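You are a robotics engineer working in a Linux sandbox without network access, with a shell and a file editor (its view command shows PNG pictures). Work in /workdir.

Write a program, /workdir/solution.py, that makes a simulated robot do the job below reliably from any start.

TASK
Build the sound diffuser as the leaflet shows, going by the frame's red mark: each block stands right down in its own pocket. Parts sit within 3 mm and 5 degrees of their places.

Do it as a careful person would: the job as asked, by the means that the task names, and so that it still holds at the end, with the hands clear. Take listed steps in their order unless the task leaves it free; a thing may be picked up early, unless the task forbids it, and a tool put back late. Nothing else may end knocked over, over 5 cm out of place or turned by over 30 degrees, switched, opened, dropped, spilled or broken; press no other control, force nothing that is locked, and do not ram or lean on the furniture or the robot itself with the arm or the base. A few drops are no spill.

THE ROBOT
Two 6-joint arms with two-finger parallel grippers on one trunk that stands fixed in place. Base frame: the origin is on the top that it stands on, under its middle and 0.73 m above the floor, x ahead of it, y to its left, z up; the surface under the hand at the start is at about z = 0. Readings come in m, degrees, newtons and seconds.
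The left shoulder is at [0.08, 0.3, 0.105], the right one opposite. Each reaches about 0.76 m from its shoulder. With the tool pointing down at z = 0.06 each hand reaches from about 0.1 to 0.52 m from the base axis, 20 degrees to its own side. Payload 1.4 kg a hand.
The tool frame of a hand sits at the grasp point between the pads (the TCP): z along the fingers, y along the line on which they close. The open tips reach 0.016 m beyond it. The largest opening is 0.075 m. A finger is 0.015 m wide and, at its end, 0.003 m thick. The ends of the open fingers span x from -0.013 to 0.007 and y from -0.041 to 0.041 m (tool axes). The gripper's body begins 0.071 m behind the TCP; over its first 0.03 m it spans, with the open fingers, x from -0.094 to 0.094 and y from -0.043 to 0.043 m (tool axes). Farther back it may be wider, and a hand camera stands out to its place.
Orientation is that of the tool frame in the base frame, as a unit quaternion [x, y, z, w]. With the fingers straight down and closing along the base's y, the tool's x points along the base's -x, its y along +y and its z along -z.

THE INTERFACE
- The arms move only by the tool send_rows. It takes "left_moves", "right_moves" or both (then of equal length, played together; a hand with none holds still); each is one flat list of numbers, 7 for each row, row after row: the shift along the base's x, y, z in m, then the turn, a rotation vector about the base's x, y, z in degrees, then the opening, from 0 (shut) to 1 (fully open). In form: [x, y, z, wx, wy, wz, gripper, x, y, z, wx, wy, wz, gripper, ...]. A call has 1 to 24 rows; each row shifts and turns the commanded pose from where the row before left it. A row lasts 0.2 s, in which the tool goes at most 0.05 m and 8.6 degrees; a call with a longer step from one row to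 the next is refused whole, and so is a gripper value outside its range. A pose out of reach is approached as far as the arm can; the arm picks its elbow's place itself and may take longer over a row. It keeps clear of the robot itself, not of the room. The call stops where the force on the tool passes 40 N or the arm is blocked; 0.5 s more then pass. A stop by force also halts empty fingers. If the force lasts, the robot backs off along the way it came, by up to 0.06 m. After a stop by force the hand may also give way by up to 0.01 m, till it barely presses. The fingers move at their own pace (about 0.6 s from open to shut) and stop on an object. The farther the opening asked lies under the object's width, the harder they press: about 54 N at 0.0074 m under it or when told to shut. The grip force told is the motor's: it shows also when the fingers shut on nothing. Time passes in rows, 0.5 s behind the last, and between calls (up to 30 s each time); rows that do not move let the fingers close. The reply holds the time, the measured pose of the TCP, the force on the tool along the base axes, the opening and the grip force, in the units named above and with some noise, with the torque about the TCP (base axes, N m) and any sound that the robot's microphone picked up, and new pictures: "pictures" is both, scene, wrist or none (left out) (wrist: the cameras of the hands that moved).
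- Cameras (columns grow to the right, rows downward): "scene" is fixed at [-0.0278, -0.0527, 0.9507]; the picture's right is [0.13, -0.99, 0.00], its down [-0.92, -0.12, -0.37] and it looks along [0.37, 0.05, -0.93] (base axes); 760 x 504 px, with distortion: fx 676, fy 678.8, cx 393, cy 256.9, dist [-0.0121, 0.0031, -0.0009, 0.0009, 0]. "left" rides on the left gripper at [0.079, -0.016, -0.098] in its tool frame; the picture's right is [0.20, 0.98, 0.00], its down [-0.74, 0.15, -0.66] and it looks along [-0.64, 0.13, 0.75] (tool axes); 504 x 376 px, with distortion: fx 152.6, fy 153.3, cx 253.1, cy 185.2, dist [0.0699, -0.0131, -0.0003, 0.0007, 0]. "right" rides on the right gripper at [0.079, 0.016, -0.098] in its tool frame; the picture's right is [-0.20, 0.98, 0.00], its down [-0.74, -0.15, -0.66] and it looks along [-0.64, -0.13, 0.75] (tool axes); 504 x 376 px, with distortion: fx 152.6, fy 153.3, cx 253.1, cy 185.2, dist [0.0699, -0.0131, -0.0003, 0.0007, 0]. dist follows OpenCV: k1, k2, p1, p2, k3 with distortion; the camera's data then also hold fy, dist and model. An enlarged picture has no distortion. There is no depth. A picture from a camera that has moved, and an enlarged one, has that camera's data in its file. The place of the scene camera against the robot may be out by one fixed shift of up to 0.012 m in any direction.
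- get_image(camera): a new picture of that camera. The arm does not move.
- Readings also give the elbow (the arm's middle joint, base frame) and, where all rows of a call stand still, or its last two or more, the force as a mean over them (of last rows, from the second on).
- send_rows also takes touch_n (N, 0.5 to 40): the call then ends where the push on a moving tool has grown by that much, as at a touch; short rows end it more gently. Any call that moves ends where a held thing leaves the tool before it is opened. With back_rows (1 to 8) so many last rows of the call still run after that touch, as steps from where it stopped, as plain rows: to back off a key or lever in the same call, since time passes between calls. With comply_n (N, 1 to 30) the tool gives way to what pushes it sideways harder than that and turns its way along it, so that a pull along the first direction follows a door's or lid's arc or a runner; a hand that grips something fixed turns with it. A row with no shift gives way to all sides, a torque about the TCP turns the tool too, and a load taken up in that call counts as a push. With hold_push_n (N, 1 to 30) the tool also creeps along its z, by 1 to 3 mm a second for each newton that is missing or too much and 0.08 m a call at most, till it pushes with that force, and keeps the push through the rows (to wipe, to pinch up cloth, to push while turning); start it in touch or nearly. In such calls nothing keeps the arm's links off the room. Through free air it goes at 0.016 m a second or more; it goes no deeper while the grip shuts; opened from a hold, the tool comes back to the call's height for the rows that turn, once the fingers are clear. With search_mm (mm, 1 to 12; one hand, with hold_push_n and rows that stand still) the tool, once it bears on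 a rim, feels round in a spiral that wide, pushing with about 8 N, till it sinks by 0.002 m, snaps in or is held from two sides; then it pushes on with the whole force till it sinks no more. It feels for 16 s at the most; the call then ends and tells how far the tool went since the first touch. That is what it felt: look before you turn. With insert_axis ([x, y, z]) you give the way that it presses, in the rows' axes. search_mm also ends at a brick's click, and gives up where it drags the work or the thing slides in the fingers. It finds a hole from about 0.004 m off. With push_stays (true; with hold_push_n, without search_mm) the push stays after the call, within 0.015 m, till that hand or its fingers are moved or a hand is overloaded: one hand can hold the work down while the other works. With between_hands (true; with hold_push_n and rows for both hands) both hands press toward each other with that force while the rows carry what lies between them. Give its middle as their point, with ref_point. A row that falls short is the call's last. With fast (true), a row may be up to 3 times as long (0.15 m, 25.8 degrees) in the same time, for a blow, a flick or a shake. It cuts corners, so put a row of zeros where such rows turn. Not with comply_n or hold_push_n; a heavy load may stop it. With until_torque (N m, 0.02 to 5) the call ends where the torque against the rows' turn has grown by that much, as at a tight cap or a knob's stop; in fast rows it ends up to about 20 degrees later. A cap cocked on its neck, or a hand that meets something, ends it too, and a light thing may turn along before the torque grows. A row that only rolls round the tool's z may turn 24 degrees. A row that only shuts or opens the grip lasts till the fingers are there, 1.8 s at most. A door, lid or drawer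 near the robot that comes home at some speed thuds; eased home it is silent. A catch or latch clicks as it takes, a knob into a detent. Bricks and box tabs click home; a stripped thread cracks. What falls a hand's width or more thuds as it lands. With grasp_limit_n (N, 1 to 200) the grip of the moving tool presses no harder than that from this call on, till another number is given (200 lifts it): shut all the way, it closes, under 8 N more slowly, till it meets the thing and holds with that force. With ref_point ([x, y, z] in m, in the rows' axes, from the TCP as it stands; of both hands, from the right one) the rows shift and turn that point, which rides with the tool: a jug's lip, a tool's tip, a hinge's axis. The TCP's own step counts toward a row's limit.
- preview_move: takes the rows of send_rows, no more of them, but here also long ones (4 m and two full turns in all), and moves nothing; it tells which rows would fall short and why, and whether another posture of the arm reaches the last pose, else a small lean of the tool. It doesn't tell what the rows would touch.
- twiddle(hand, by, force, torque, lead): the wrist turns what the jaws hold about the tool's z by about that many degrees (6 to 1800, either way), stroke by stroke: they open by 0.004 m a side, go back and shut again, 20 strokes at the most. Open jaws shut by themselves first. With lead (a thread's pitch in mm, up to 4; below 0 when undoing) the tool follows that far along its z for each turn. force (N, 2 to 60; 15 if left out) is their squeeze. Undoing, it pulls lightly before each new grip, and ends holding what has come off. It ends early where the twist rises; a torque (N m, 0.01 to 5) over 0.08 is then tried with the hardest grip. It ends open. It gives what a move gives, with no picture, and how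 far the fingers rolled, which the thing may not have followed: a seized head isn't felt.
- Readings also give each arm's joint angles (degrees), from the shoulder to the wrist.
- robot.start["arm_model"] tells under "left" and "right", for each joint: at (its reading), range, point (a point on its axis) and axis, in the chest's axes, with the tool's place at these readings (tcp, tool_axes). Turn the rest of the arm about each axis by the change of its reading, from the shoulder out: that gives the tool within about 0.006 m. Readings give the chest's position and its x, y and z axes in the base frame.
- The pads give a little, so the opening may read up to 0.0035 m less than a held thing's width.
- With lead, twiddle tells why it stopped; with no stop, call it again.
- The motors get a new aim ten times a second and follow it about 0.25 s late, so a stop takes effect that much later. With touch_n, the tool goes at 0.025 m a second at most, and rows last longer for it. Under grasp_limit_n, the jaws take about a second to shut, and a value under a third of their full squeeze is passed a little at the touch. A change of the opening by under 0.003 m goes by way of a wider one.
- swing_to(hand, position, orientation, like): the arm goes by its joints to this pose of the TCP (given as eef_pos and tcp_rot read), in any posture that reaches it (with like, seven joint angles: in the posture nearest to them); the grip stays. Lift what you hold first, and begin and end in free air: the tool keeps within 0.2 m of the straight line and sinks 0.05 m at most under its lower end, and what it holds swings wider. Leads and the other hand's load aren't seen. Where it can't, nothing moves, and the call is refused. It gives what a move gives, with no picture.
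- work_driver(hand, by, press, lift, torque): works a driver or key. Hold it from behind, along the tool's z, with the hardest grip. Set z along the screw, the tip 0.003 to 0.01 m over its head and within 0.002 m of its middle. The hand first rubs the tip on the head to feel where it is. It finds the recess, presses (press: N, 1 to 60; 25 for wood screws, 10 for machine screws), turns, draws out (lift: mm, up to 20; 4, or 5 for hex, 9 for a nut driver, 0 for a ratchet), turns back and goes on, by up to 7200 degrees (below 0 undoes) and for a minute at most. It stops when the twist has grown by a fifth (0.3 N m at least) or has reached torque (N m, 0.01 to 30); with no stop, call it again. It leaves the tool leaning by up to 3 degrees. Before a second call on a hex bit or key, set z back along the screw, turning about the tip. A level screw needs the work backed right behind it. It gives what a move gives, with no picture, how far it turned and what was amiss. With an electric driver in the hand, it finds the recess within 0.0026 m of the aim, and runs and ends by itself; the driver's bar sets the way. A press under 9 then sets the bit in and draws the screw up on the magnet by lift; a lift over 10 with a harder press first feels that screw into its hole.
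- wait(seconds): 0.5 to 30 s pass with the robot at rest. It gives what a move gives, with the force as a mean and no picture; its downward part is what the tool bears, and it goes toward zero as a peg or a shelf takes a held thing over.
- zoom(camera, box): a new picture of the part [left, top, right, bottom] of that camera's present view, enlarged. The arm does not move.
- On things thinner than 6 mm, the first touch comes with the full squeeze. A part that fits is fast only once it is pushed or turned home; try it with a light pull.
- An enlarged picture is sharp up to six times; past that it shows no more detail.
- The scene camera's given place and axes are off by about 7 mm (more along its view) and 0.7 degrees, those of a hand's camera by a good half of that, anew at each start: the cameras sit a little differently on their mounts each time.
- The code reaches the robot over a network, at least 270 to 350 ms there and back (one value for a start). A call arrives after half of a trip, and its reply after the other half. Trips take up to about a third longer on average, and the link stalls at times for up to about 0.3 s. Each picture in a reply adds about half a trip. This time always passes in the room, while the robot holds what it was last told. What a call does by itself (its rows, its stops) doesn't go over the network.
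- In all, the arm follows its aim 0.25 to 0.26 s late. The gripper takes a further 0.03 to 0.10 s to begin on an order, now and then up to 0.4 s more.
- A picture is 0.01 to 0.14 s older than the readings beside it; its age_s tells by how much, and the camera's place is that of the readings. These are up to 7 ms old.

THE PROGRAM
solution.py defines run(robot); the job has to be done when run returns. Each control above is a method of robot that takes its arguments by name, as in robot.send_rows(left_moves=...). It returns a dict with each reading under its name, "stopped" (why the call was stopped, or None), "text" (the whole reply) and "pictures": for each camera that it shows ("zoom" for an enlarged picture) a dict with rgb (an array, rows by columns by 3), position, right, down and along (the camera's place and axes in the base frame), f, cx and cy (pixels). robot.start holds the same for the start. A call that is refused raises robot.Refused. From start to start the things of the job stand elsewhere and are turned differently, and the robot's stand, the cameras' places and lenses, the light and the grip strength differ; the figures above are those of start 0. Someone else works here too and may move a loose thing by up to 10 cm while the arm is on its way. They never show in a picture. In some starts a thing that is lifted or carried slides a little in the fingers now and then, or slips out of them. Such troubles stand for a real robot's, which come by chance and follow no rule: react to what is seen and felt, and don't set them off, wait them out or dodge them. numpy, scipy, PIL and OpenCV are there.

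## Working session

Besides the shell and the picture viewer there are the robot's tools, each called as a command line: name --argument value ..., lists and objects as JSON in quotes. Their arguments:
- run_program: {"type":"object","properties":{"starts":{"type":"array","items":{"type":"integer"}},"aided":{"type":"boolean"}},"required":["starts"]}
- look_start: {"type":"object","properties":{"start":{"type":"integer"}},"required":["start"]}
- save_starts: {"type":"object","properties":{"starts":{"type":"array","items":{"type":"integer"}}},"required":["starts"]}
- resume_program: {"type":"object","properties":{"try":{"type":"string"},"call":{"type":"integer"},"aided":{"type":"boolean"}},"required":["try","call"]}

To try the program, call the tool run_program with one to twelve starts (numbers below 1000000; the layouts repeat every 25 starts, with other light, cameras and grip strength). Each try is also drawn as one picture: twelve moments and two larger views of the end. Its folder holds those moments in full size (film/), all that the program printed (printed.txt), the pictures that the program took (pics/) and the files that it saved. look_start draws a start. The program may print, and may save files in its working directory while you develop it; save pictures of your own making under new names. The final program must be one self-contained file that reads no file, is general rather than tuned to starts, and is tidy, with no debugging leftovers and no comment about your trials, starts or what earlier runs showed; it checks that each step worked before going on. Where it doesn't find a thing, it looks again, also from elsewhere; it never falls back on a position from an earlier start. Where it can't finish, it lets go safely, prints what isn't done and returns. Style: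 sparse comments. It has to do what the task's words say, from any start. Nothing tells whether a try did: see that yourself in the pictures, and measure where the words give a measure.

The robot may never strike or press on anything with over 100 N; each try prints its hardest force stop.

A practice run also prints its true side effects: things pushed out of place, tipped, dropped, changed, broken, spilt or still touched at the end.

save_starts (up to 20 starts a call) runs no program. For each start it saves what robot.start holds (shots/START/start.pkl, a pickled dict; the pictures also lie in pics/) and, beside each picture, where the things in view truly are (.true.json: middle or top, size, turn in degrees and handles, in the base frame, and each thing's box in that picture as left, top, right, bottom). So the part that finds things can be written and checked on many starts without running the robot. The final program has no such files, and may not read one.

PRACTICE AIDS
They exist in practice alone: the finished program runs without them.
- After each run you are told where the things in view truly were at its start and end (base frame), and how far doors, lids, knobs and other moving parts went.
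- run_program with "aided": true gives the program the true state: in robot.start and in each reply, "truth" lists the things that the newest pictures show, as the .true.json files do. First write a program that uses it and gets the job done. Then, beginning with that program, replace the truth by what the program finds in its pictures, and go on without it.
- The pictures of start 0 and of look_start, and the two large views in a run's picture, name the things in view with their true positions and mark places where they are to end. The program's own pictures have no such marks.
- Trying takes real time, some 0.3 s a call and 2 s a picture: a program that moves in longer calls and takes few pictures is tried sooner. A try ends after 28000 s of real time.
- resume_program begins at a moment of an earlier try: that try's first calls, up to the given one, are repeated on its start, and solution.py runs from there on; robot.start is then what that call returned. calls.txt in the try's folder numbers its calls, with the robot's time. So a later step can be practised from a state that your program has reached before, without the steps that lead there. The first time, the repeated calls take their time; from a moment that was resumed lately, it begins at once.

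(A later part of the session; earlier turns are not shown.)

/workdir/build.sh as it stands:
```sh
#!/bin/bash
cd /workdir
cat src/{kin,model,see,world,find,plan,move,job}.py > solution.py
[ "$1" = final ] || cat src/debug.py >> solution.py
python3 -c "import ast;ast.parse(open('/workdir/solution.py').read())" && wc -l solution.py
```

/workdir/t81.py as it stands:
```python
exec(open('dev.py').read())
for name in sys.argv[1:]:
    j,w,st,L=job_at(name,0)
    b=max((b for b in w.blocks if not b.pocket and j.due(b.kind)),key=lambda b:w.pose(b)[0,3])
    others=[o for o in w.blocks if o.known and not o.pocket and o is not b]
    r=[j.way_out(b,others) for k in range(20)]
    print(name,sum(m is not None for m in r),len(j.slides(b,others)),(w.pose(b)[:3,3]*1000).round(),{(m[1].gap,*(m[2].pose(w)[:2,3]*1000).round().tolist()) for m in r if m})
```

```bash
cd /workdir && cat src/world.py
```

```text
# ---------------------------------------------------------------- what is known

SLACK, IN_POCKET = spread(0.25, 0.9), spread([0.2, 0.2, 1], [0.5, 0.5, 0.2])
PARK = {"left": np.array([15, -15, 85, 80, 0, 0]) * RAD, "right": np.array([-15, -15, 85, 80, 0, 0]) * RAD}
SURE, SEEN, GONE, MARGIN = 0.75, 0.45, 0.3, 0.08
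HERE = np.eye(4)


class Trouble(Exception):
    """A step did not work out; the work goes on from a fresh look."""


class Thing:
    """T is the pose in the axes of the parent: the room, a hand's name or the frame."""

    def __init__(self, kind, index):
        self.kind, self.index = kind, index
        self.T, self.parent, self.pocket = HERE, None, None
        self.known = False
        self.score = self.failures = self.misses = 0


class World:
    """A Kalman filter over the arms' and cameras' errors and the poses of all things."""

    def __init__(self, start):
        self.kin = {h: Kinematics(start["arm_model"][h], np.array(start["chest position"])) for h in HANDS}
        self.reading = {h: read_pose(start, h) for h in HANDS}
        self.eye = {h: inv(self.reading[h]) @ camera_pose(start["pictures"][h]) for h in HANDS}
        self.tint = {camera: table_tint(pic["rgb"]) for camera, pic in start["pictures"].items()}
        self.size = 0
        self.joints, self.base, self.mount, self.slack = ({h: self.claim(n) for h in HANDS} for n in (5, 6, 6, 6))
        self.mount["scene"] = self.claim(6)
        self.frame = Thing(FRAME, self.claim(6))
        self.blocks = [Thing(kind, self.claim(6)) for kind in range(4) for _ in range(4)]
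        self.fingers = {h: Thing(FINGERS, self.claim(6)) for h in HANDS}
        self.leaflets, self.zones = [], []
        self.sightings, self.mishaps = {h: 0 for h in HANDS}, {h: [] for h in HANDS}
        self.x, self.P = np.zeros(self.size), np.zeros((self.size, self.size))
        self.restart(self.mount["scene"], spread(0.8, 10))
        for h in HANDS:
            self.restart(self.joints[h], np.array([0.5, 0.7, 2.5, 2.5, 2.2]) * RAD)
            self.restart(self.base[h], spread(0.8, [9, 7, 6]))
            self.restart(self.mount[h], spread(0.45, [3, 3, 5]))
            self.set(self.fingers[h], np.eye(4), spread(0.4, 0.5), h)

    def claim(self, n):
        self.size += n
        return np.arange(self.size - n, self.size)

    def restart(self, index, sigma):
        self.P[index], self.P[:, index] = 0, 0
        self.P[index, index] = np.square(sigma)

    def loosen(self, thing, sigma):
        self.P[thing.index, thing.index] += np.square(sigma)

    def set(self, thing, T, sigma, parent=None, pocket=None):
        thing.T, thing.parent, thing.known, thing.pocket = T, parent, True, pocket
        self.x[thing.index] = 0
        self.restart(thing.index, sigma)

    def forget(self, thing):
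        """Its last place is kept as a hint for the search."""
        self.set(thing, self.pose(thing), spread(0, 0))
        thing.known = False

    def things(self):
        return [t for t in [self.frame] + self.blocks if t.known]

    def load(self, hand):
        return next((b for b in self.blocks if b.parent == hand), None)

    def parked(self, hand):
        return apart(self.reading[hand], self.kin[hand].forward(PARK[hand]))[0] < 0.03

    def calibrated(self, hand):
        return self.sightings[hand] >= 2

    def foot(self, hand):
        return np.r_[self.kin[hand].base, 0]

    def stand(self, hand):
        return nudged(np.eye(4), self.x[self.base[hand]], self.foot(hand))

    def tool_at(self, hand, q):
        """The true pose of the tool at these motor angles."""
        return self.stand(hand) @ self.kin[hand].forward(q + np.r_[0, self.x[self.joints[hand]]])

    def angles(self, hand, T, room=2 * RAD):
        """The motor angles that bring the tool to T, or None."""
        kin = self.kin[hand]
        q = kin.inverse(inv(self.stand(hand)) @ T)
        q[1:] -= self.x[self.joints[hand]]
        return q if kin.room(q) >= room else None

    def tool(self, hand, reading=None):
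        q = self.kin[hand].inverse(self.reading[hand] if reading is None else reading)
        return nudged(self.tool_at(hand, q), self.x[self.slack[hand]])

    def motor_pose(self, hand, T):
        """The reading at which the tool would truly be at T, near the present posture."""
        q = self.angles(hand, nudged(T, -self.x[self.slack[hand]]), -RAD)
        if q is None:
            raise Trouble("out of reach")
        return self.kin[hand].forward(q)

    def mounted(self, hand):
        return self.eye[hand] @ nudged(np.eye(4), self.x[self.mount[hand]])

    def camera(self, pic):
        if pic.camera == "scene":
            return nudged(pic.told, self.x[self.mount["scene"]])
        return self.tool(pic.camera, pic.reading) @ self.mounted(pic.camera)

    def local(self, thing):
        return nudged(thing.T, self.x[thing.index])

    def pose(self, thing):
        if thing.parent is None:
            return self.local(thing)
        return (self.tool(thing.parent) if thing.parent in HANDS else self.pose(thing.parent)) @ self.local(thing)

    def depends(self, item):
        """The entries of the state that a hand, the scene camera or a thing hangs on."""
        if item is None:
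            return np.zeros(0, int)
        if item in HANDS:
            return np.r_[self.joints[item], self.base[item], self.slack[item], self.mount[item]]
        return self.mount[item] if item == "scene" else np.r_[item.index, self.depends(item.parent)]

    def solids(self, without=()):
        return ([(FINE[t.kind].boxes, self.pose(t)) for t in self.things() if t not in without]
                + [(LEAFLET[None], T) for T in self.leaflets])

    def corners(self, block):
        return apply(self.pose(block), CORNERS * FINE[block.kind].bounds[1])

    def level(self, block):
        return np.abs(self.pose(block)[Z, :3]).max() > 0.99

    def rests(self, kind, T):
        """Whether a block could be at T: in touch with something, but not sunk into it."""
        solids = self.solids()

        def room(pts):
            return min(pts[:, Z].min(), *(box_distance(pts[:, None], S, boxes.transpose(1, 0, 2)).min()
                                          for boxes, S in solids))

        skin = block_points(kind)
        return room(apply(T, np.r_[0.75 * skin, [[0, 0, 0]]])) > 0 and room(apply(T, skin)) < 0.007

    def vacant(self, kind):
        taken = [b.pocket for b in self.blocks]
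        return [(r, c) for r in range(4) for c in range(4) if PATTERN[r][c] == kind and (r, c) not in taken]

    def stands_in(self, block, pocket):
        T = inv(self.pose(self.frame) @ pocket_pose(*pocket)) @ self.pose(block)
        return np.linalg.norm(T[:2, 3]) < 0.008 and -0.012 < T[Z, 3] < 0.006 and abs(T[2, 2]) > math.cos(9 * RAD)

    def count_in(self, block):
        """Takes a block that is found in a pocket of its kind as placed."""
        for pocket in self.vacant(block.kind) * (block.pocket is None):
            if self.stands_in(block, pocket):
                self.set(block, pocket_pose(*pocket), IN_POCKET, self.frame, pocket)

    def new_posture(self, hand):
        """Forgets the play that the joints had at the last posture."""
        self.x[self.slack[hand]] = 0
        self.restart(self.slack[hand], SLACK)

    def link(self, pic, thing):
        """How the thing seems to turn and shift in the picture with each entry of the state."""
        T, A = self.pose(thing), np.zeros((6, self.size))
        for i in np.union1d(self.depends(pic.camera), self.depends(thing)):
            self.x[i] += 1e-6
            S = pic.T @ inv(self.camera(pic)) @ self.pose(thing)
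            self.x[i] -= 1e-6
            D = S[:3, :3] @ T[:3, :3].T
            A[:, i] = np.r_[D[2, 1], D[0, 2], D[1, 0], S[:3, 3] - T[:3, 3]] / 1e-6
        return A

    def trial(self, pic, thing, P, solids):
        """The score, the share in view, and the state and its doubt after a fit that starts from the doubt P."""
        held, before = thing.parent == pic.camera, self.x.copy()
        for _ in range(2):
            T, A = self.pose(thing), self.link(pic, thing)
            doubt = A @ P @ A.T + 1e-12 * np.eye(6)
            agreement, nudge, H, pull = pic.fit(thing.kind, T, doubt, solids, held)
            score, shown = pic.judge(thing.kind, nudged(T, nudge), solids, held)
            gain = P @ A.T @ np.linalg.inv(np.eye(6) + H @ doubt)
            self.x = self.x + gain @ pull
            pic.T = self.camera(pic)
            if score < GONE or np.abs(nudge / spread(1, 5)).max() < 1:
                break
        x, self.x, P = self.x, before, P - gain @ H @ A @ P
        pic.T = self.camera(pic)
        return agreement, score, shown, x, (P + P.T) / 2

    def sight(self, pic, thing, upsets=(), least=SEEN):
        """Fits the thing to the picture and learns from it; upsets tell how far it may have been shifted.
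        True if it is seen, False if it is not there, None if the picture cannot tell."""
        solids = [] if thing.kind == FINGERS else self.solids([thing])
        pic.T, thing.score = self.camera(pic), 0
        glimpse = 0.08 if thing is self.frame else 0.15
        if pic.judge(thing.kind, self.pose(thing), solids, thing.parent == pic.camera)[1] < glimpse:
            return None
        best = self.trial(pic, thing, self.P, solids)
        for upset in upsets:
            if best[0] < SURE:
                P = self.P.copy()
                P[thing.index, thing.index] += np.square(upset)
                other = self.trial(pic, thing, P, solids)
                if other[0] > best[0] + MARGIN and other[1] > max(least + MARGIN, best[1] - 0.02) and other[2] > 0.25:
                    best = other
        _, thing.score, shown, x, P = best
        if thing.score < least or shown < glimpse:
            return False if thing.score < GONE and shown > 0.6 else None
        self.x, self.P = x, P
        pic.T = self.camera(pic)
        return True


def read_pose(reply, hand):
    return pose(Rotation.from_quat(reply[hand + "_tcp_rot"]).as_matrix(), reply[hand + "_eef_pos"])
```

```bash
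cd /workdir && python3 t81.py 026_start16022 024_start197 024_start161 024_start186 024_start196 024_start164 026_start15021 026_start21003; grep -A1 "^PICK" runs/024_start*/log.txt | grep -B1 "SLIDE to" | cut -c1-150
```

```text
026_start16022 20 11 [580. 239.  15.] {(0, 450.0, 207.0)}
024_start197 20 15 [579. 244.  15.] {(0, 470.0, 225.0)}
024_start161 20 16 [567. 194.  15.] {(0, 450.0, 160.0)}
024_start186 20 16 [568. 194.  15.] {(0, 450.0, 162.0)}
024_start196 20 16 [526. 197.  15.] {(0, 430.0, 149.0)}
024_start164 20 16 [547. 252.  15.] {(0, 450.0, 212.0)}
026_start15021 20 16 [525. 195.  15.] {(0, 410.0, 131.0)}
026_start21003 20 16 [556. 279.  15.] {(0, 450.0, 261.0)}
runs/024_start119/log.txt:PICK left b5 [153.0, 303.0, 27.0] lean -45 q [-52.0, 8.0, 137.0, 76.0, -18.0, 26.0] cost 1.2 cpu 42
runs/024_start119/log.txt-SLIDE to [170.0, 255.0, 27.0]
--
runs/024_start125/log.txt:PICK left b4 [162.0, 288.0, 28.0] lean -19 q [18.0, -5.0, 135.0, 75.0, 0.0, -47.0] cost 0.6 cpu 42
runs/024_start125/log.txt-SLIDE to [190.0, 250.0, 28.0]
--
runs/024_start127/log.txt:PICK left b4 [138.0, 285.0, 27.0] lean 0 q [-19.0, -28.0, 143.0, 68.0, -11.0, -29.0] cost 0.4 cpu 42
runs/024_start127/log.txt-SLIDE to [150.0, 234.0, 27.0]
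--
runs/024_start137/log.txt:PICK right b4 [149.0, -294.0, 28.0] lean -28 q [-31.0, -3.0, 138.0, 75.0, -8.0, 51.0] cost 0.5 cpu 48
runs/024_start137/log.txt-SLIDE to [190.0, -273.0, 28.0]
--
runs/024_start161/log.txt:PICK left b0 [568.0, 194.0, 15.0] lean 53 q [-17.0, 33.0, 96.0, -0.0, -22.0, -12.0] cost 0.7 cpu 60
runs/024_start161/log.txt-SLIDE to [450.0, 160.0, 15.0]
--
runs/024_start164/log.txt:PICK left b1 [547.0, 248.0, 14.0] lean 0 q [-10.0, 27.0, 105.0, 6.0, 0.0, 68.0] cost 0.0 cpu 71
runs/024_start164/log.txt-SLIDE to [450.0, 212.0, 14.0]
--
runs/024_start186/log.txt:PICK left b0 [568.0, 193.0, 15.0] lean 52 q [-16.0, 33.0, 95.0, 1.0, -20.0, -12.0] cost 0.0 cpu 46
runs/024_start186/log.txt-SLIDE to [450.0, 162.0, 15.0]
--
runs/024_start186/log.txt:PICK left b13 [345.0, 298.0, 21.0] lean 63 q [-32.0, 20.0, 110.0, 62.0, -24.0, 61.0] cost 0.7 cpu 82
runs/024_start186/log.txt-SLIDE to [330.0, 242.0, 21.0]
--
runs/024_start196/log.txt:PICK left b0 [526.0, 198.0, 15.0] lean 39 q [-21.0, 32.0, 94.0, 21.0, -19.0, 45.0] cost 0.0 cpu 72
runs/024_start196/log.txt-SLIDE to [470.0, 169.0, 15.0]
--
runs/024_start197/log.txt:PICK left b1 [579.0, 244.0, 15.0] lean 50 q [-10.0, 34.0, 94.0, 5.0, -18.0, -9.0] cost 0.8 cpu 51
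runs/024_start197/log.txt-SLIDE to [450.0, 205.0, 15.0]
```

```bash
cd /workdir && for r in 026_start21003 026_start22007 026_start23012; do echo == $r; grep -E "^(PRINT|PICK|SLID|DETOUR|SEARCH|FORGET|FIND|!!)" runs/$r/log.txt | cut -c1-130 | grep -v "^PICK.*lean \(0\|10\|20\|-10\) " ; done
```

```text
== 026_start21003
FIND FRAME ()
SEARCH None
DETOUR [('b2', [556.0, 279.0, 15.0])]
DETOUR [('b2', [556.0, 279.0, 15.0])]
DETOUR [('b2', [556.0, 279.0, 15.0])]
PICK left b2 [556.0, 279.0, 15.0] lean 51 q [-3.0, 27.0, 104.0, -2.0, -5.0, -3.0] cost 0.0 cpu 79
SLIDE to [450.0, 261.0, 15.0]
FORGET b2 [450.0, 263.0, 14.0]
SEARCH [0.4496334  0.26344196 0.01448424]
SLID True [454.0, 263.0, 15.0]
!! Trouble in travel stopped in row 7 (left hand): the held thing left the tool; the commanded pose is now the measured one
PRINT medium block: stopped in row 7 (left hand): the held thing left the tool; the commanded pose is now the measured one
FORGET b5 [256.0, 255.0, 122.0]
SEARCH [0.25601661 0.25544191 0.12207664]
DETOUR [('b5', [164.0, 249.0, 21.0])]
PICK left b5 [164.0, 249.0, 21.0] lean 100 q [-19.0, -33.0, 148.0, 57.0, -5.0, -33.0] cost 0.8 cpu 97
DETOUR [('b5', [389.0, 202.0, 21.0])]
PICK left b5 [389.0, 202.0, 21.0] lean -52 q [-16.0, -8.0, 139.0, 11.0, 0.0, -2.0] cost 5.7 cpu 99
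PRINT long block: it has slid in the fingers
!! Trouble in travel stopped in row 7 (left hand): the held thing left the tool; the commanded pose is now the measured one
PRINT long block: stopped in row 7 (left hand): the held thing left the tool; the commanded pose is now the measured one
FORGET b9 [399.0, 233.0, 100.0]
SEARCH [0.39857307 0.23338031 0.10015404]
PRINT long block: it has slid in the fingers
PICK right b14 [436.0, -274.0, 53.0] lean 30 q [7.0, 5.0, 106.0, 39.0, 9.0, 23.0] cost 0.6 cpu 130
PRINT All sixteen blocks stand in their pockets.
== 026_start22007
FIND FRAME ()
SEARCH None
DETOUR [('b0', [512.0, 304.0, 15.0])]
DETOUR [('b0', [513.0, 304.0, 15.0])]
DETOUR [('b0', [512.0, 303.0, 15.0])]
PICK left b0 [512.0, 303.0, 15.0] lean 40 q [-9.0, 24.0, 108.0, 8.0, -16.0, 57.0] cost 0.0 cpu 92
SLIDE to [450.0, 266.0, 15.0]
FORGET b0 [449.0, 267.0, 15.0]
SEARCH [0.44917033 0.26730816 0.01480724]
SLID True [452.0, 267.0, 15.0]
PRINT extra long block: it has slid in the fingers
PICK right b13 [472.0, -252.0, 52.0] lean 30 q [9.0, 13.0, 97.0, 39.0, 8.0, 13.0] cost 0.6 cpu 132
PRINT All sixteen blocks stand in their pockets.
== 026_start23012
FIND FRAME ()
SEARCH None
DETOUR [('b3', [57.0, -80.0, 15.0])]
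PICK left b3 [57.0, -80.0, 15.0] lean -3 q [-88.0, 14.0, 110.0, 39.0, -1.0, -106.0] cost 0.0 cpu 37
SLIDE to [90.0, -46.0, 15.0]
FORGET b3 [91.0, -43.0, 14.0]
SEARCH [ 0.09077095 -0.04311619  0.01442168]
SLID True [91.0, -48.0, 15.0]
DETOUR [('b4', [148.0, -295.0, 28.0])]
PICK right b4 [148.0, -295.0, 28.0] lean -19 q [-28.0, -8.0, 137.0, 74.0, -3.0, 54.0] cost 0.6 cpu 54
SLIDE to [190.0, -266.0, 28.0]
FORGET b4 [190.0, -265.0, 28.0]
SEARCH [ 0.19038709 -0.26541661  0.02762637]
SLID True [181.0, -266.0, 28.0]
!! Trouble in pick a block is not where it was
PRINT long block: a block is not where it was
!! Trouble in travel stopped in row 17 (left hand): the held thing left the tool; the commanded pose is now the measured one
PRINT long block: stopped in row 17 (left hand): the held thing left the tool; the commanded pose is now the measured one
FORGET b10 [251.0, -50.0, 159.0]
SEARCH [ 0.25090675 -0.04980109  0.15894025]
!! Trouble in pick a block is not where it was
PRINT extra long block: a block is not where it was
!! Trouble in pick a block is not where it was
PRINT extra long block: a block is not where it was
PRINT All sixteen blocks stand in their pockets.
```

```bash
cd /workdir && ./build.sh && python3 -c "import ast;ast.parse(open('solution.py').read())"
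```

```text
2133 solution.py
```

run_program --starts '[25022,26011,27021,28014,29003,30007,31012,32000,33002,34019,35022,36011]'

```text
start 25022: the program ran to its end; ended at 790 s after 498 calls; force stops 0; side effects: none; picture: runs/027_start25022/film.png
truly, at the start (base frame, m): diffuser frame middle [0.346, -0.001, 0.016], turned -92.0 degrees; short block middle [0.124, -0.063, 0.015], turned -134.0 degrees; short block middle [0.157, 0.017, 0.015], turned -122.0 degrees; short block middle [0.575, 0.243, 0.015], turned -146.0 degrees; short block middle [0.38, 0.153, 0.015], turned -101.0 degrees; medium block middle [0.367, -0.182, 0.028], turned -93.0 degrees; medium block middle [0.266, -0.18, 0.028], turned -82.0 degrees; medium block middle [0.24, 0.247, 0.028], turned 6.0 degrees; medium block middle [0.306, -0.293, 0.028], turned -79.0 degrees; long block middle [0.459, -0.191, 0.04], turned -68.0 degrees; long block middle [0.29, 0.158, 0.04], turned -65.0 degrees; long block middle [0.303, 0.231, 0.04], turned -86.0 degrees; long block middle [0.379, -0.294, 0.04], turned -86.0 degrees; extra long block middle [0.46, -0.296, 0.053], turned -61.0 degrees; extra long block middle [0.118, -0.17, 0.053], turned -130.0 degrees; extra long block middle [0.461, 0.17, 0.053], turned -88.0 degrees
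truly, at the end (base frame, m): diffuser frame middle [0.346, -0.001, 0.016], turned -92.0 degrees; short block middle [0.367, -0.072, 0.033], turned 178.0 degrees; short block middle [0.325, 0.07, 0.033], turned -91.0 degrees; short block middle [0.417, 0.02, 0.033], turned 178.0 degrees; short block middle [0.275, -0.023, 0.033], turned -92.0 degrees; medium block middle [0.415, -0.073, 0.046], turned -92.0 degrees; medium block middle [0.278, 0.071, 0.046], turned -2.0 degrees; medium block middle [0.37, 0.022, 0.046], turned -2.0 degrees; medium block middle [0.322, -0.024, 0.046], turned -92.0 degrees; long block middle [0.276, 0.024, 0.058], turned -2.0 degrees; long block middle [0.369, -0.025, 0.058], turned -92.0 degrees; long block middle [0.418, 0.067, 0.058], turned -92.0 degrees; long block middle [0.321, -0.071, 0.058], turned -2.0 degrees; extra long block middle [0.415, -0.027, 0.071], turned -1.0 degrees; extra long block middle [0.274, -0.07, 0.071], turned -92.0 degrees; extra long block middle [0.372, 0.068, 0.071], turned -92.0 degrees
seated 16 calls 498 sim 789.8 real 1025 cpu 99 troubles ['long block: stopped in row 7 (left hand): the held thi', 'extra long block: it has slid in the fingers']

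start 26011: the program ran to its end; ended at 899 s after 533 calls; force stops 0; side effects: none; picture: runs/027_start26011/film.png
truly, at the start (base frame, m): diffuser frame middle [0.327, -0.086, 0.016], turned -88.0 degrees; short block middle [0.147, -0.078, 0.015], turned -116.0 degrees; short block middle [0.104, 0.025, 0.015], turned -122.0 degrees; short block middle [0.368, 0.144, 0.015], turned -65.0 degrees; medium block middle [0.406, -0.258, 0.028], turned -89.0 degrees; medium block middle [0.306, -0.24, 0.028], turned -98.0 degrees; medium block middle [0.154, 0.144, 0.028], turned -76.0 degrees; medium block middle [0.341, -0.314, 0.028], turned -80.0 degrees; long block middle [0.476, -0.246, 0.04], turned -110.0 degrees; long block middle [0.294, 0.063, 0.04], turned -79.0 degrees; long block middle [0.294, 0.19, 0.04], turned -90.0 degrees; long block middle [0.294, -0.386, 0.04], turned 155.0 degrees; extra long block middle [0.454, -0.334, 0.053], turned -78.0 degrees; extra long block middle [0.188, -0.345, 0.053], turned -88.0 degrees; extra long block middle [0.462, 0.066, 0.053], turned 26.0 degrees; extra long block middle [0.403, 0.215, 0.053], turned -90.0 degrees
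truly, at the end (base frame, m): diffuser frame middle [0.327, -0.086, 0.016], turned -88.0 degrees; short block middle [0.301, -0.016, 0.033], turned -88.0 degrees; short block middle [0.258, -0.112, 0.033], turned -88.0 degrees; short block middle [0.353, -0.155, 0.033], turned -178.0 degrees; short block middle [0.396, -0.06, 0.033], turned -88.0 degrees; medium block middle [0.305, -0.11, 0.046], turned -87.0 degrees; medium block middle [0.4, -0.153, 0.046], turned -88.0 degrees; medium block middle [0.349, -0.061, 0.046], turned -88.0 degrees; medium block middle [0.254, -0.018, 0.046], turned 2.0 degrees; long block middle [0.256, -0.065, 0.058], turned -88.0 degrees; long block middle [0.394, -0.013, 0.058], turned -88.0 degrees; long block middle [0.352, -0.108, 0.058], turned -88.0 degrees; long block middle [0.306, -0.157, 0.058], turned -177.0 degrees; extra long block middle [0.398, -0.107, 0.071], turned -88.0 degrees; extra long block middle [0.26, -0.159, 0.071], turned -177.0 degrees; extra long block middle [0.303, -0.063, 0.071], turned 2.0 degrees
seated 16 calls 533 sim 898.8 real 1129 cpu 110 troubles ['extra long block: stopped in row 9 (right hand): the h', 'extra long block: it has slid in the fingers']

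start 27021: the program ran to its end; ended at 773 s after 471 calls; force stops 0; side effects: none; picture: runs/027_start27021/film.png
truly, at the start (base frame, m): diffuser frame middle [0.314, -0.053, 0.016], turned -92.0 degrees; short block middle [0.069, -0.111, 0.015], turned 11.0 degrees; short block middle [0.151, -0.009, 0.015], turned -117.0 degrees; short block middle [0.521, 0.197, 0.015], turned 96.0 degrees; short block middle [0.474, 0.004, 0.015], turned -93.0 degrees; medium block middle [0.37, -0.255, 0.028], turned -116.0 degrees; medium block middle [0.284, -0.222, 0.028], turned -85.0 degrees; medium block middle [0.12, 0.089, 0.028], turned -144.0 degrees; medium block middle [0.287, -0.302, 0.028], turned -61.0 degrees; long block middle [0.441, -0.206, 0.04], turned -79.0 degrees; long block middle [0.313, 0.108, 0.04], turned -83.0 degrees; long block middle [0.3, 0.172, 0.04], turned -98.0 degrees; long block middle [0.394, -0.338, 0.04], turned 79.0 degrees; extra long block middle [0.459, -0.299, 0.053], turned -98.0 degrees; extra long block middle [0.217, -0.315, 0.053], turned -75.0 degrees; extra long block middle [0.473, 0.074, 0.053], turned 38.0 degrees
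truly, at the end (base frame, m): diffuser frame middle [0.314, -0.053, 0.016], turned -92.0 degrees; short block middle [0.385, -0.032, 0.033], turned -3.0 degrees; short block middle [0.335, -0.124, 0.033], turned 178.0 degrees; short block middle [0.293, 0.017, 0.033], turned 88.0 degrees; short block middle [0.244, -0.074, 0.033], turned -92.0 degrees; medium block middle [0.291, -0.076, 0.046], turned -92.0 degrees; medium block middle [0.338, -0.03, 0.046], turned -92.0 degrees; medium block middle [0.247, 0.019, 0.046], turned 178.0 degrees; medium block middle [0.382, -0.126, 0.046], turned -92.0 degrees; long block middle [0.246, -0.027, 0.058], turned -2.0 degrees; long block middle [0.387, 0.014, 0.058], turned -92.0 degrees; long block middle [0.337, -0.077, 0.058], turned -92.0 degrees; long block middle [0.289, -0.123, 0.058], turned 88.0 degrees; extra long block middle [0.384, -0.079, 0.071], turned -92.0 degrees; extra long block middle [0.292, -0.029, 0.071], turned -2.0 degrees; extra long block middle [0.242, -0.121, 0.071], turned -2.0 degrees
seated 16 calls 471 sim 772.8 real 1014 cpu 105 troubles ['medium block: a block is not where it was']

start 28014: the program ran to its end; ended at 1027 s after 444 calls; force stops 0; side effects: none; picture: runs/027_start28014/film.png
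truly, at the start (base frame, m): diffuser frame middle [0.343, -0.004, 0.016], turned -87.0 degrees; short block middle [0.184, -0.159, 0.015], turned -24.0 degrees; short block middle [0.179, 0.001, 0.015], turned -42.0 degrees; short block middle [0.542, 0.247, 0.015], turned -9.0 degrees; short block middle [0.348, 0.153, 0.015], turned -85.0 degrees; medium block middle [0.365, -0.17, 0.028], turned -77.0 degrees; medium block middle [0.187, -0.085, 0.028], turned -92.0 degrees; medium block middle [0.192, 0.197, 0.028], turned 167.0 degrees; medium block middle [0.256, -0.165, 0.028], turned -84.0 degrees; long block middle [0.465, -0.209, 0.04], turned -115.0 degrees; long block middle [0.285, 0.16, 0.04], turned -86.0 degrees; long block middle [0.303, 0.27, 0.04], turned -91.0 degrees; long block middle [0.398, -0.297, 0.04], turned -178.0 degrees; extra long block middle [0.481, -0.296, 0.053], turned 127.0 degrees; extra long block middle [0.221, -0.257, 0.053], turned -85.0 degrees; extra long block middle [0.456, 0.157, 0.053], turned -96.0 degrees
truly, at the end (base frame, m): diffuser frame middle [0.343, -0.004, 0.016], turned -87.0 degrees; short block middle [0.317, 0.064, 0.033], turned -87.0 degrees; short block middle [0.37, -0.074, 0.033], turned -87.0 degrees; short block middle [0.274, -0.031, 0.033], turned 3.0 degrees; short block middle [0.412, 0.022, 0.033], turned -87.0 degrees; medium block middle [0.416, -0.071, 0.046], turned -87.0 degrees; medium block middle [0.321, -0.029, 0.046], turned -88.0 degrees; medium block middle [0.365, 0.02, 0.046], turned -178.0 degrees; medium block middle [0.262, -0.303, 0.021], turned -107.0 degrees; long block middle [0.465, -0.209, 0.04], turned -115.0 degrees; long block middle [0.285, 0.16, 0.04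], turned -86.0 degrees; long block middle [0.303, 0.27, 0.04], turned -91.0 degrees; long block middle [0.398, -0.297, 0.04], turned -178.0 degrees; extra long block middle [0.481, -0.296, 0.053], turned 127.0 degrees; extra long block middle [0.217, -0.258, 0.053], turned -95.0 degrees; extra long block middle [0.508, 0.159, 0.05], turned -91.0 degrees
seated 7 calls 444 sim 1027.0 real 1236 cpu 244 troubles ['extra long block: stopped in row 9 (left hand): the he', 'medium block: it has slid in the fingers', 'medium block: stopped in row 11 (left hand): the held ', 'medium block: a block is not where it was', 'Blocks that are not in their pockets: medium, long, lo']

start 29003: the program ran to its end; ended at 844 s after 488 calls; force stops 0; side effects: none; picture: runs/027_start29003/film.png
truly, at the start (base frame, m): diffuser frame middle [0.369, 0.029, 0.016], turned -100.0 degrees; short block middle [0.193, -0.081, 0.015], turned 100.0 degrees; short block middle [0.124, 0.17, 0.015], turned -48.0 degrees; short block middle [0.556, 0.283, 0.015], turned 3.0 degrees; short block middle [0.381, 0.193, 0.015], turned -98.0 degrees; medium block middle [0.372, -0.139, 0.028], turned -65.0 degrees; medium block middle [0.268, -0.138, 0.028], turned -117.0 degrees; medium block middle [0.228, 0.272, 0.028], turned -71.0 degrees; medium block middle [0.246, -0.233, 0.028], turned -94.0 degrees; long block middle [0.47, -0.176, 0.04], turned -96.0 degrees; long block middle [0.289, 0.202, 0.04], turned -67.0 degrees; long block middle [0.331, 0.295, 0.04], turned 21.0 degrees; long block middle [0.376, -0.22, 0.04], turned -100.0 degrees; extra long block middle [0.442, -0.27, 0.053], turned -106.0 degrees; extra long block middle [0.127, -0.072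, 0.053], turned 8.0 degrees; extra long block middle [0.454, 0.196, 0.053], turned -75.0 degrees
truly, at the end (base frame, m): diffuser frame middle [0.368, 0.029, 0.016], turned -100.0 degrees; short block middle [0.38, -0.045, 0.033], turned 81.0 degrees; short block middle [0.295, 0.017, 0.033], turned -10.0 degrees; short block middle [0.358, 0.102, 0.033], turned -10.0 degrees; short block middle [0.442, 0.039, 0.033], turned -100.0 degrees; medium block middle [0.311, 0.11, 0.046], turned -9.0 degrees; medium block middle [0.341, 0.01, 0.046], turned -100.0 degrees; medium block middle [0.395, 0.047, 0.046], turned -100.0 degrees; medium block middle [0.426, -0.053, 0.046], turned -100.0 degrees; long block middle [0.303, 0.064, 0.058], turned -100.0 degrees; long block middle [0.387, 0.001, 0.058], turned -100.0 degrees; long block middle [0.45, 0.086, 0.058], turned -10.0 degrees; long block middle [0.334, -0.036, 0.058], turned -100.0 degrees; extra long block middle [0.434, -0.006, 0.071], turned -100.0 degrees; extra long block middle [0.403, 0.093, 0.071], turned 80.0 degrees; extra long block middle [0.288, -0.029, 0.071], turned -101.0 degrees
seated 16 calls 488 sim 844.2 real 1080 cpu 113 troubles []

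start 30007: the program ran to its end; ended at 681 s after 426 calls; force stops 0; side effects: none; picture: runs/027_start30007/film.png
truly, at the start (base frame, m): diffuser frame middle [0.335, 0.029, 0.016], turned -88.0 degrees; short block middle [0.174, -0.022, 0.015], turned 136.0 degrees; short block middle [0.263, 0.223, 0.015], turned -80.0 degrees; short block middle [0.518, 0.302, 0.015], turned -178.0 degrees; short block middle [0.368, 0.231, 0.015], turned -78.0 degrees; medium block middle [0.394, -0.162, 0.028], turned -60.0 degrees; medium block middle [0.294, -0.141, 0.028], turned -127.0 degrees; medium block middle [0.19, 0.311, 0.028], turned 110.0 degrees; medium block middle [0.306, -0.228, 0.028], turned -94.0 degrees; long block middle [0.468, -0.115, 0.04], turned -94.0 degrees; long block middle [0.175, 0.112, 0.04], turned -86.0 degrees; long block middle [0.312, 0.31, 0.04], turned 27.0 degrees; long block middle [0.379, -0.277, 0.04], turned -166.0 degrees; extra long block middle [0.478, -0.252, 0.053], turned -96.0 degrees; extra long block middle [0.204, -0.222, 0.053], turned -89.0 degrees; extra long block middle [0.457, 0.204, 0.053], turned -68.0 degrees
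truly, at the end (base frame, m): diffuser frame middle [0.335, 0.029, 0.016], turned -88.0 degrees; short block middle [0.361, -0.041, 0.033], turned 92.0 degrees; short block middle [0.405, 0.054, 0.033], turned -88.0 degrees; short block middle [0.266, 0.003, 0.033], turned -179.0 degrees; short block middle [0.31, 0.099, 0.033], turned -88.0 degrees; medium block middle [0.263, 0.097, 0.046], turned 2.0 degrees; medium block middle [0.408, -0.039, 0.046], turned -88.0 degrees; medium block middle [0.313, 0.005, 0.046], turned 2.0 degrees; medium block middle [0.358, 0.053, 0.046], turned -88.0 degrees; long block middle [0.359, 0.006, 0.058], turned -88.0 degrees; long block middle [0.315, -0.042, 0.058], turned -88.0 degrees; long block middle [0.404, 0.101, 0.058], turned 2.0 degrees; long block middle [0.265, 0.05, 0.058], turned -88.0 degrees; extra long block middle [0.406, 0.008, 0.071], turned -88.0 degrees; extra long block middle [0.268, -0.044, 0.071], turned -88.0 degrees; extra long block middle [0.356, 0.099, 0.071], turned -88.0 degrees
seated 16 calls 426 sim 680.5 real 894 cpu 76 troubles ['medium block: stopped in row 8 (left hand): the held t']

start 31012: the program ran to its end; ended at 199 s after 74 calls; force stops 0; side effects: none; picture: runs/027_start31012/film.png
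truly, at the start (base frame, m): diffuser frame middle [0.238, -0.028, 0.016], turned -92.0 degrees; short block middle [0.063, -0.078, 0.015], turned 106.0 degrees; short block middle [0.138, 0.137, 0.015], turned -55.0 degrees; short block middle [0.413, 0.249, 0.015], turned -91.0 degrees; short block middle [0.325, 0.14, 0.015], turned -97.0 degrees; medium block middle [0.344, -0.206, 0.028], turned -78.0 degrees; medium block middle [0.265, -0.188, 0.028], turned -130.0 degrees; medium block middle [0.172, 0.244, 0.028], turned -107.0 degrees; medium block middle [0.155, -0.29, 0.028], turned -75.0 degrees; long block middle [0.395, -0.138, 0.04], turned -80.0 degrees; long block middle [0.252, 0.16, 0.04], turned -78.0 degrees; long block middle [0.255, 0.255, 0.04], turned -71.0 degrees; long block middle [0.361, -0.297, 0.04], turned -96.0 degrees; extra long block middle [0.444, -0.291, 0.053], turned -115.0 degrees; extra long block middle [0.084, -0.145, 0.053], turned -87.0 degrees; extra long block middle [0.402, 0.072, 0.053], turned -81.0 degrees
truly, at the end (base frame, m): diffuser frame middle [0.238, -0.028, 0.016], turned -92.0 degrees; short block middle [0.063, -0.078, 0.015], turned 106.0 degrees; short block middle [0.138, 0.137, 0.015], turned -55.0 degrees; short block middle [0.413, 0.249, 0.015], turned -91.0 degrees; short block middle [0.325, 0.14, 0.015], turned -97.0 degrees; medium block middle [0.344, -0.206, 0.028], turned -78.0 degrees; medium block middle [0.265, -0.188, 0.028], turned -130.0 degrees; medium block middle [0.172, 0.244, 0.028], turned -107.0 degrees; medium block middle [0.155, -0.29, 0.028], turned -75.0 degrees; long block middle [0.395, -0.138, 0.04], turned -80.0 degrees; long block middle [0.252, 0.16,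 0.04], turned -78.0 degrees; long block middle [0.255, 0.255, 0.04], turned -71.0 degrees; long block middle [0.361, -0.297, 0.04], turned -96.0 degrees; extra long block middle [0.444, -0.291, 0.053], turned -115.0 degrees; extra long block middle [0.084, -0.145, 0.053], turned -87.0 degrees; extra long block middle [0.402, 0.072, 0.053], turned -81.0 degrees
seated 0 calls 74 sim 198.5 real 193 cpu 9 troubles ['the frame is not found', 'the frame is not found', 'the frame is not found', 'Blocks that are not in their pockets: short, short, sh']

start 32000: the program ran to its end; ended at 734 s after 443 calls; force stops 0; side effects: none; picture: runs/027_start32000/film.png
truly, at the start (base frame, m): diffuser frame middle [0.275, 0.037, 0.016], turned -89.0 degrees; short block middle [0.177, -0.158, 0.015], turned -58.0 degrees; short block middle [0.113, 0.113, 0.015], turned -77.0 degrees; short block middle [0.413, 0.343, 0.015], turned -94.0 degrees; short block middle [0.436, 0.119, 0.015], turned -107.0 degrees; medium block middle [0.458, -0.029, 0.028], turned -91.0 degrees; medium block middle [0.394, -0.152, 0.028], turned -103.0 degrees; medium block middle [0.157, 0.288, 0.028], turned -114.0 degrees; medium block middle [0.312, -0.253, 0.028], turned -77.0 degrees; long block middle [0.474, -0.106, 0.04], turned 72.0 degrees; long block middle [0.316, 0.208, 0.04], turned -95.0 degrees; long block middle [0.323, 0.301, 0.04], turned -107.0 degrees; long block middle [0.393, -0.256, 0.04], turned -102.0 degrees; extra long block middle [0.482, -0.246, 0.053], turned -96.0 degrees; extra long block middle [0.231, -0.254, 0.053], turned -70.0 degrees; extra long block middle [0.448, 0.197, 0.053], turned 27.0 degrees
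truly, at the end (base frame, m): diffuser frame middle [0.275, 0.037, 0.016], turned -89.0 degrees; short block middle [0.345, 0.062, 0.033], turned -89.0 degrees; short block middle [0.3, -0.032, 0.033], turned -89.0 degrees; short block middle [0.205, 0.012, 0.033], turned -179.0 degrees; short block middle [0.25, 0.106, 0.033], turned -88.0 degrees; medium block middle [0.298, 0.061, 0.046], turned -89.0 degrees; medium block middle [0.347, -0.031, 0.046], turned -89.0 degrees; medium block middle [0.203, 0.106, 0.046], turned -178.0 degrees; medium block middle [0.252, 0.013, 0.046], turned -89.0 degrees; long block middle [0.299, 0.015, 0.058], turned 91.0 degrees; long block middle [0.343, 0.109, 0.058], turned -89.0 degrees; long block middle [0.253, -0.033, 0.058], turned -179.0 degrees; long block middle [0.205, 0.059, 0.058], turned 1.0 degrees; extra long block middle [0.346, 0.016, 0.071], turned -88.0 degrees; extra long block middle [0.207, -0.035, 0.071], turned 2.0 degrees; extra long block middle [0.296, 0.108, 0.071], turned 1.0 degrees
seated 16 calls 443 sim 733.6 real 919 cpu 77 troubles ['extra long block: stopped in row 7 (left hand): the he']

start 33002: the program ran to its end; ended at 740 s after 434 calls; force stops 0; side effects: none; picture: runs/027_start33002/film.png
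truly, at the start (base frame, m): diffuser frame middle [0.299, 0.031, 0.016], turned -86.0 degrees; short block middle [0.163, -0.139, 0.015], turned -96.0 degrees; short block middle [0.133, 0.14, 0.015], turned -82.0 degrees; short block middle [0.436, 0.28, 0.015], turned 71.0 degrees; short block middle [0.375, 0.183, 0.015], turned -92.0 degrees; medium block middle [0.364, -0.169, 0.028], turned -104.0 degrees; medium block middle [0.279, -0.144, 0.028], turned -94.0 degrees; medium block middle [0.146, 0.283, 0.028], turned -169.0 degrees; medium block middle [0.237, -0.25, 0.028], turned -48.0 degrees; long block middle [0.456, -0.108, 0.04], turned -86.0 degrees; long block middle [0.292, 0.187, 0.04], turned -96.0 degrees; long block middle [0.257, 0.316, 0.04], turned -74.0 degrees; long block middle [0.404, -0.275, 0.04], turned 159.0 degrees; extra long block middle [0.462, -0.201, 0.053], turned -100.0 degrees; extra long block middle [0.147, -0.216, 0.053], turned -77.0 degrees; extra long block middle [0.46, 0.198, 0.053], turned -97.0 degrees
truly, at the end (base frame, m): diffuser frame middle [0.299, 0.031, 0.016], turned -86.0 degrees; short block middle [0.23, 0.003, 0.033], turned -86.0 degrees; short block middle [0.326, -0.038, 0.033], turned -86.0 degrees; short block middle [0.271, 0.099, 0.033], turned 4.0 degrees; short block middle [0.367, 0.059, 0.033], turned -86.0 degrees; medium block middle [0.277, 0.006, 0.046], turned -87.0 degrees; medium block middle [0.373, -0.035, 0.046], turned -86.0 degrees; medium block middle [0.224, 0.096, 0.046], turned -177.0 degrees; medium block middle [0.32, 0.055, 0.046], turned 4.0 degrees; long block middle [0.323, 0.008, 0.058], turned -86.0 degrees; long block middle [0.364, 0.105, 0.058], turned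 -86.0 degrees; long block middle [0.28, -0.041, 0.058], turned -177.0 degrees; long block middle [0.227, 0.049, 0.058], turned -177.0 degrees; extra long block middle [0.37, 0.012, 0.071], turned -86.0 degrees; extra long block middle [0.233, -0.044, 0.071], turned -86.0 degrees; extra long block middle [0.318, 0.102, 0.071], turned -87.0 degrees
seated 16 calls 434 sim 739.6 real 914 cpu 68 troubles []

start 34019: the program ran to its end; ended at 695 s after 436 calls; force stops 0; side effects: none; picture: runs/027_start34019/film.png
truly, at the start (base frame, m): diffuser frame middle [0.359, 0.042, 0.016], turned -85.0 degrees; short block middle [0.146, -0.175, 0.015], turned -73.0 degrees; short block middle [0.171, 0.132, 0.015], turned -130.0 degrees; short block middle [0.475, 0.286, 0.015], turned -94.0 degrees; short block middle [0.383, 0.193, 0.015], turned -95.0 degrees; medium block middle [0.381, -0.184, 0.028], turned -80.0 degrees; medium block middle [0.288, -0.148, 0.028], turned -106.0 degrees; medium block middle [0.152, 0.305, 0.028], turned 8.0 degrees; medium block middle [0.241, -0.25, 0.028], turned -94.0 degrees; long block middle [0.461, -0.144, 0.04], turned -106.0 degrees; long block middle [0.311, 0.198, 0.04], turned -73.0 degrees; long block middle [0.282, 0.303, 0.04], turned -79.0 degrees; long block middle [0.313, -0.299, 0.04], turned -126.0 degrees; extra long block middle [0.472, -0.26, 0.053], turned -55.0 degrees; extra long block middle [0.093, -0.101, 0.053], turned -86.0 degrees; extra long block middle [0.458, 0.195, 0.053], turned -91.0 degrees
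truly, at the end (base frame, m): diffuser frame middle [0.359, 0.042, 0.016], turned -85.0 degrees; short block middle [0.389, -0.025, 0.033], turned -85.0 degrees; short block middle [0.291, 0.012, 0.033], turned -175.0 degrees; short block middle [0.427, 0.072, 0.033], turned -85.0 degrees; short block middle [0.329, 0.109, 0.033], turned -85.0 degrees; medium block middle [0.436, -0.021, 0.046], turned -85.0 degrees; medium block middle [0.283, 0.105, 0.046], turned -85.0 degrees; medium block middle [0.381, 0.068, 0.046], turned 5.0 degrees; medium block middle [0.338, 0.017, 0.046], turned -85.0 degrees; long block middle [0.384, 0.021, 0.058], turned -85.0 degrees; long block middle [0.423, 0.118, 0.058], turned -85.0 degrees; long block middle [0.342, -0.03, 0.058], turned -85.0 degrees; long block middle [0.288, 0.059, 0.058], turned -85.0 degrees; extra long block middle [0.334, 0.063, 0.071], turned 5.0 degrees; extra long block middle [0.296, -0.034, 0.071], turned -84.0 degrees; extra long block middle [0.431, 0.025, 0.071], turned -85.0 degrees
seated 16 calls 436 sim 694.9 real 899 cpu 74 troubles []

start 35022: the program ran to its end; ended at 944 s after 549 calls; force stops 0; side effects: none; picture: runs/027_start35022/film.png
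truly, at the start (base frame, m): diffuser frame middle [0.346, -0.001, 0.016], turned -92.0 degrees; short block middle [0.124, -0.063, 0.015], turned -134.0 degrees; short block middle [0.157, 0.017, 0.015], turned -122.0 degrees; short block middle [0.575, 0.243, 0.015], turned -146.0 degrees; short block middle [0.38, 0.153, 0.015], turned -101.0 degrees; medium block middle [0.367, -0.182, 0.028], turned -93.0 degrees; medium block middle [0.266, -0.18, 0.028], turned -82.0 degrees; medium block middle [0.24, 0.247, 0.028], turned 6.0 degrees; medium block middle [0.306, -0.293, 0.028], turned -79.0 degrees; long block middle [0.459, -0.191, 0.04], turned -68.0 degrees; long block middle [0.29, 0.158, 0.04], turned -65.0 degrees; long block middle [0.303, 0.231, 0.04], turned -86.0 degrees; long block middle [0.379, -0.294, 0.04], turned -86.0 degrees; extra long block middle [0.46, -0.296, 0.053], turned -61.0 degrees; extra long block middle [0.118, -0.17, 0.053], turned -130.0 degrees; extra long block middle [0.461, 0.17, 0.053], turned -88.0 degrees
truly, at the end (base frame, m): diffuser frame middle [0.346, -0.001, 0.016], turned -92.0 degrees; short block middle [0.367, -0.072, 0.033], turned 178.0 degrees; short block middle [0.325, 0.07, 0.033], turned -92.0 degrees; short block middle [0.417, 0.021, 0.033], turned 178.0 degrees; short block middle [0.275, -0.023, 0.033], turned -92.0 degrees; medium block middle [0.414, -0.073, 0.046], turned -91.0 degrees; medium block middle [0.322, -0.024, 0.046], turned -2.0 degrees; medium block middle [0.37, 0.021, 0.046], turned -1.0 degrees; medium block middle [0.278, 0.071, 0.046], turned -2.0 degrees; long block middle [0.276, 0.024, 0.058], turned -2.0 degrees; long block middle [0.321, -0.071, 0.058],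 turned -91.0 degrees; long block middle [0.418, 0.067, 0.058], turned -92.0 degrees; long block middle [0.368, -0.025, 0.058], turned -1.0 degrees; extra long block middle [0.274, -0.07, 0.071], turned -2.0 degrees; extra long block middle [0.415, -0.027, 0.071], turned -92.0 degrees; extra long block middle [0.323, 0.023, 0.071], turned -92.0 degrees
seated 16 calls 549 sim 944.3 real 1190 cpu 118 troubles ['long block: it has slid in the fingers', 'long block: stopped in row 7 (left hand): the held thi', 'long block: a block is not where it was', 'extra long block: stopped in row 13 (left hand): the h']

start 36011: the program ran to its end; ended at 795 s after 463 calls; force stops 0; side effects: none; picture: runs/027_start36011/film.png
truly, at the start (base frame, m): diffuser frame middle [0.327, -0.086, 0.016], turned -88.0 degrees; short block middle [0.147, -0.078, 0.015], turned -116.0 degrees; short block middle [0.104, 0.025, 0.015], turned -122.0 degrees; short block middle [0.368, 0.144, 0.015], turned -65.0 degrees; medium block middle [0.406, -0.258, 0.028], turned -89.0 degrees; medium block middle [0.306, -0.24, 0.028], turned -98.0 degrees; medium block middle [0.154, 0.144, 0.028], turned -76.0 degrees; medium block middle [0.341, -0.314, 0.028], turned -80.0 degrees; long block middle [0.476, -0.246, 0.04], turned -110.0 degrees; long block middle [0.294, 0.063, 0.04], turned -79.0 degrees; long block middle [0.294, 0.19, 0.04], turned -90.0 degrees; long block middle [0.294, -0.386, 0.04], turned 155.0 degrees; extra long block middle [0.454, -0.334, 0.053], turned -78.0 degrees; extra long block middle [0.188, -0.345, 0.053], turned -88.0 degrees; extra long block middle [0.462, 0.066, 0.053], turned 26.0 degrees; extra long block middle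 [0.403, 0.215, 0.053], turned -90.0 degrees
truly, at the end (base frame, m): diffuser frame middle [0.327, -0.086, 0.016], turned -88.0 degrees; short block middle [0.3, -0.017, 0.033], turned -88.0 degrees; short block middle [0.258, -0.112, 0.033], turned -88.0 degrees; short block middle [0.353, -0.155, 0.033], turned -88.0 degrees; short block middle [0.396, -0.059, 0.033], turned -87.0 degrees; medium block middle [0.305, -0.11, 0.046], turned -88.0 degrees; medium block middle [0.4, -0.153, 0.046], turned -88.0 degrees; medium block middle [0.35, -0.061, 0.046], turned -88.0 degrees; medium block middle [0.254, -0.018, 0.046], turned 2.0 degrees; long block middle [0.351, -0.108, 0.058], turned -88.0 degrees; long block middle [0.394, -0.013, 0.058], turned -88.0 degrees; long block middle [0.306, -0.157, 0.058], turned -87.0 degrees; long block middle [0.256, -0.065, 0.058], turned -178.0 degrees; extra long block middle [0.398, -0.106, 0.071], turned -88.0 degrees; extra long block middle [0.303, -0.064, 0.071], turned 2.0 degrees; extra long block middle [0.26, -0.159, 0.071], turned 3.0 degrees
seated 16 calls 463 sim 794.9 real 969 cpu 89 troubles ['long block: a block is not where it was']
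```

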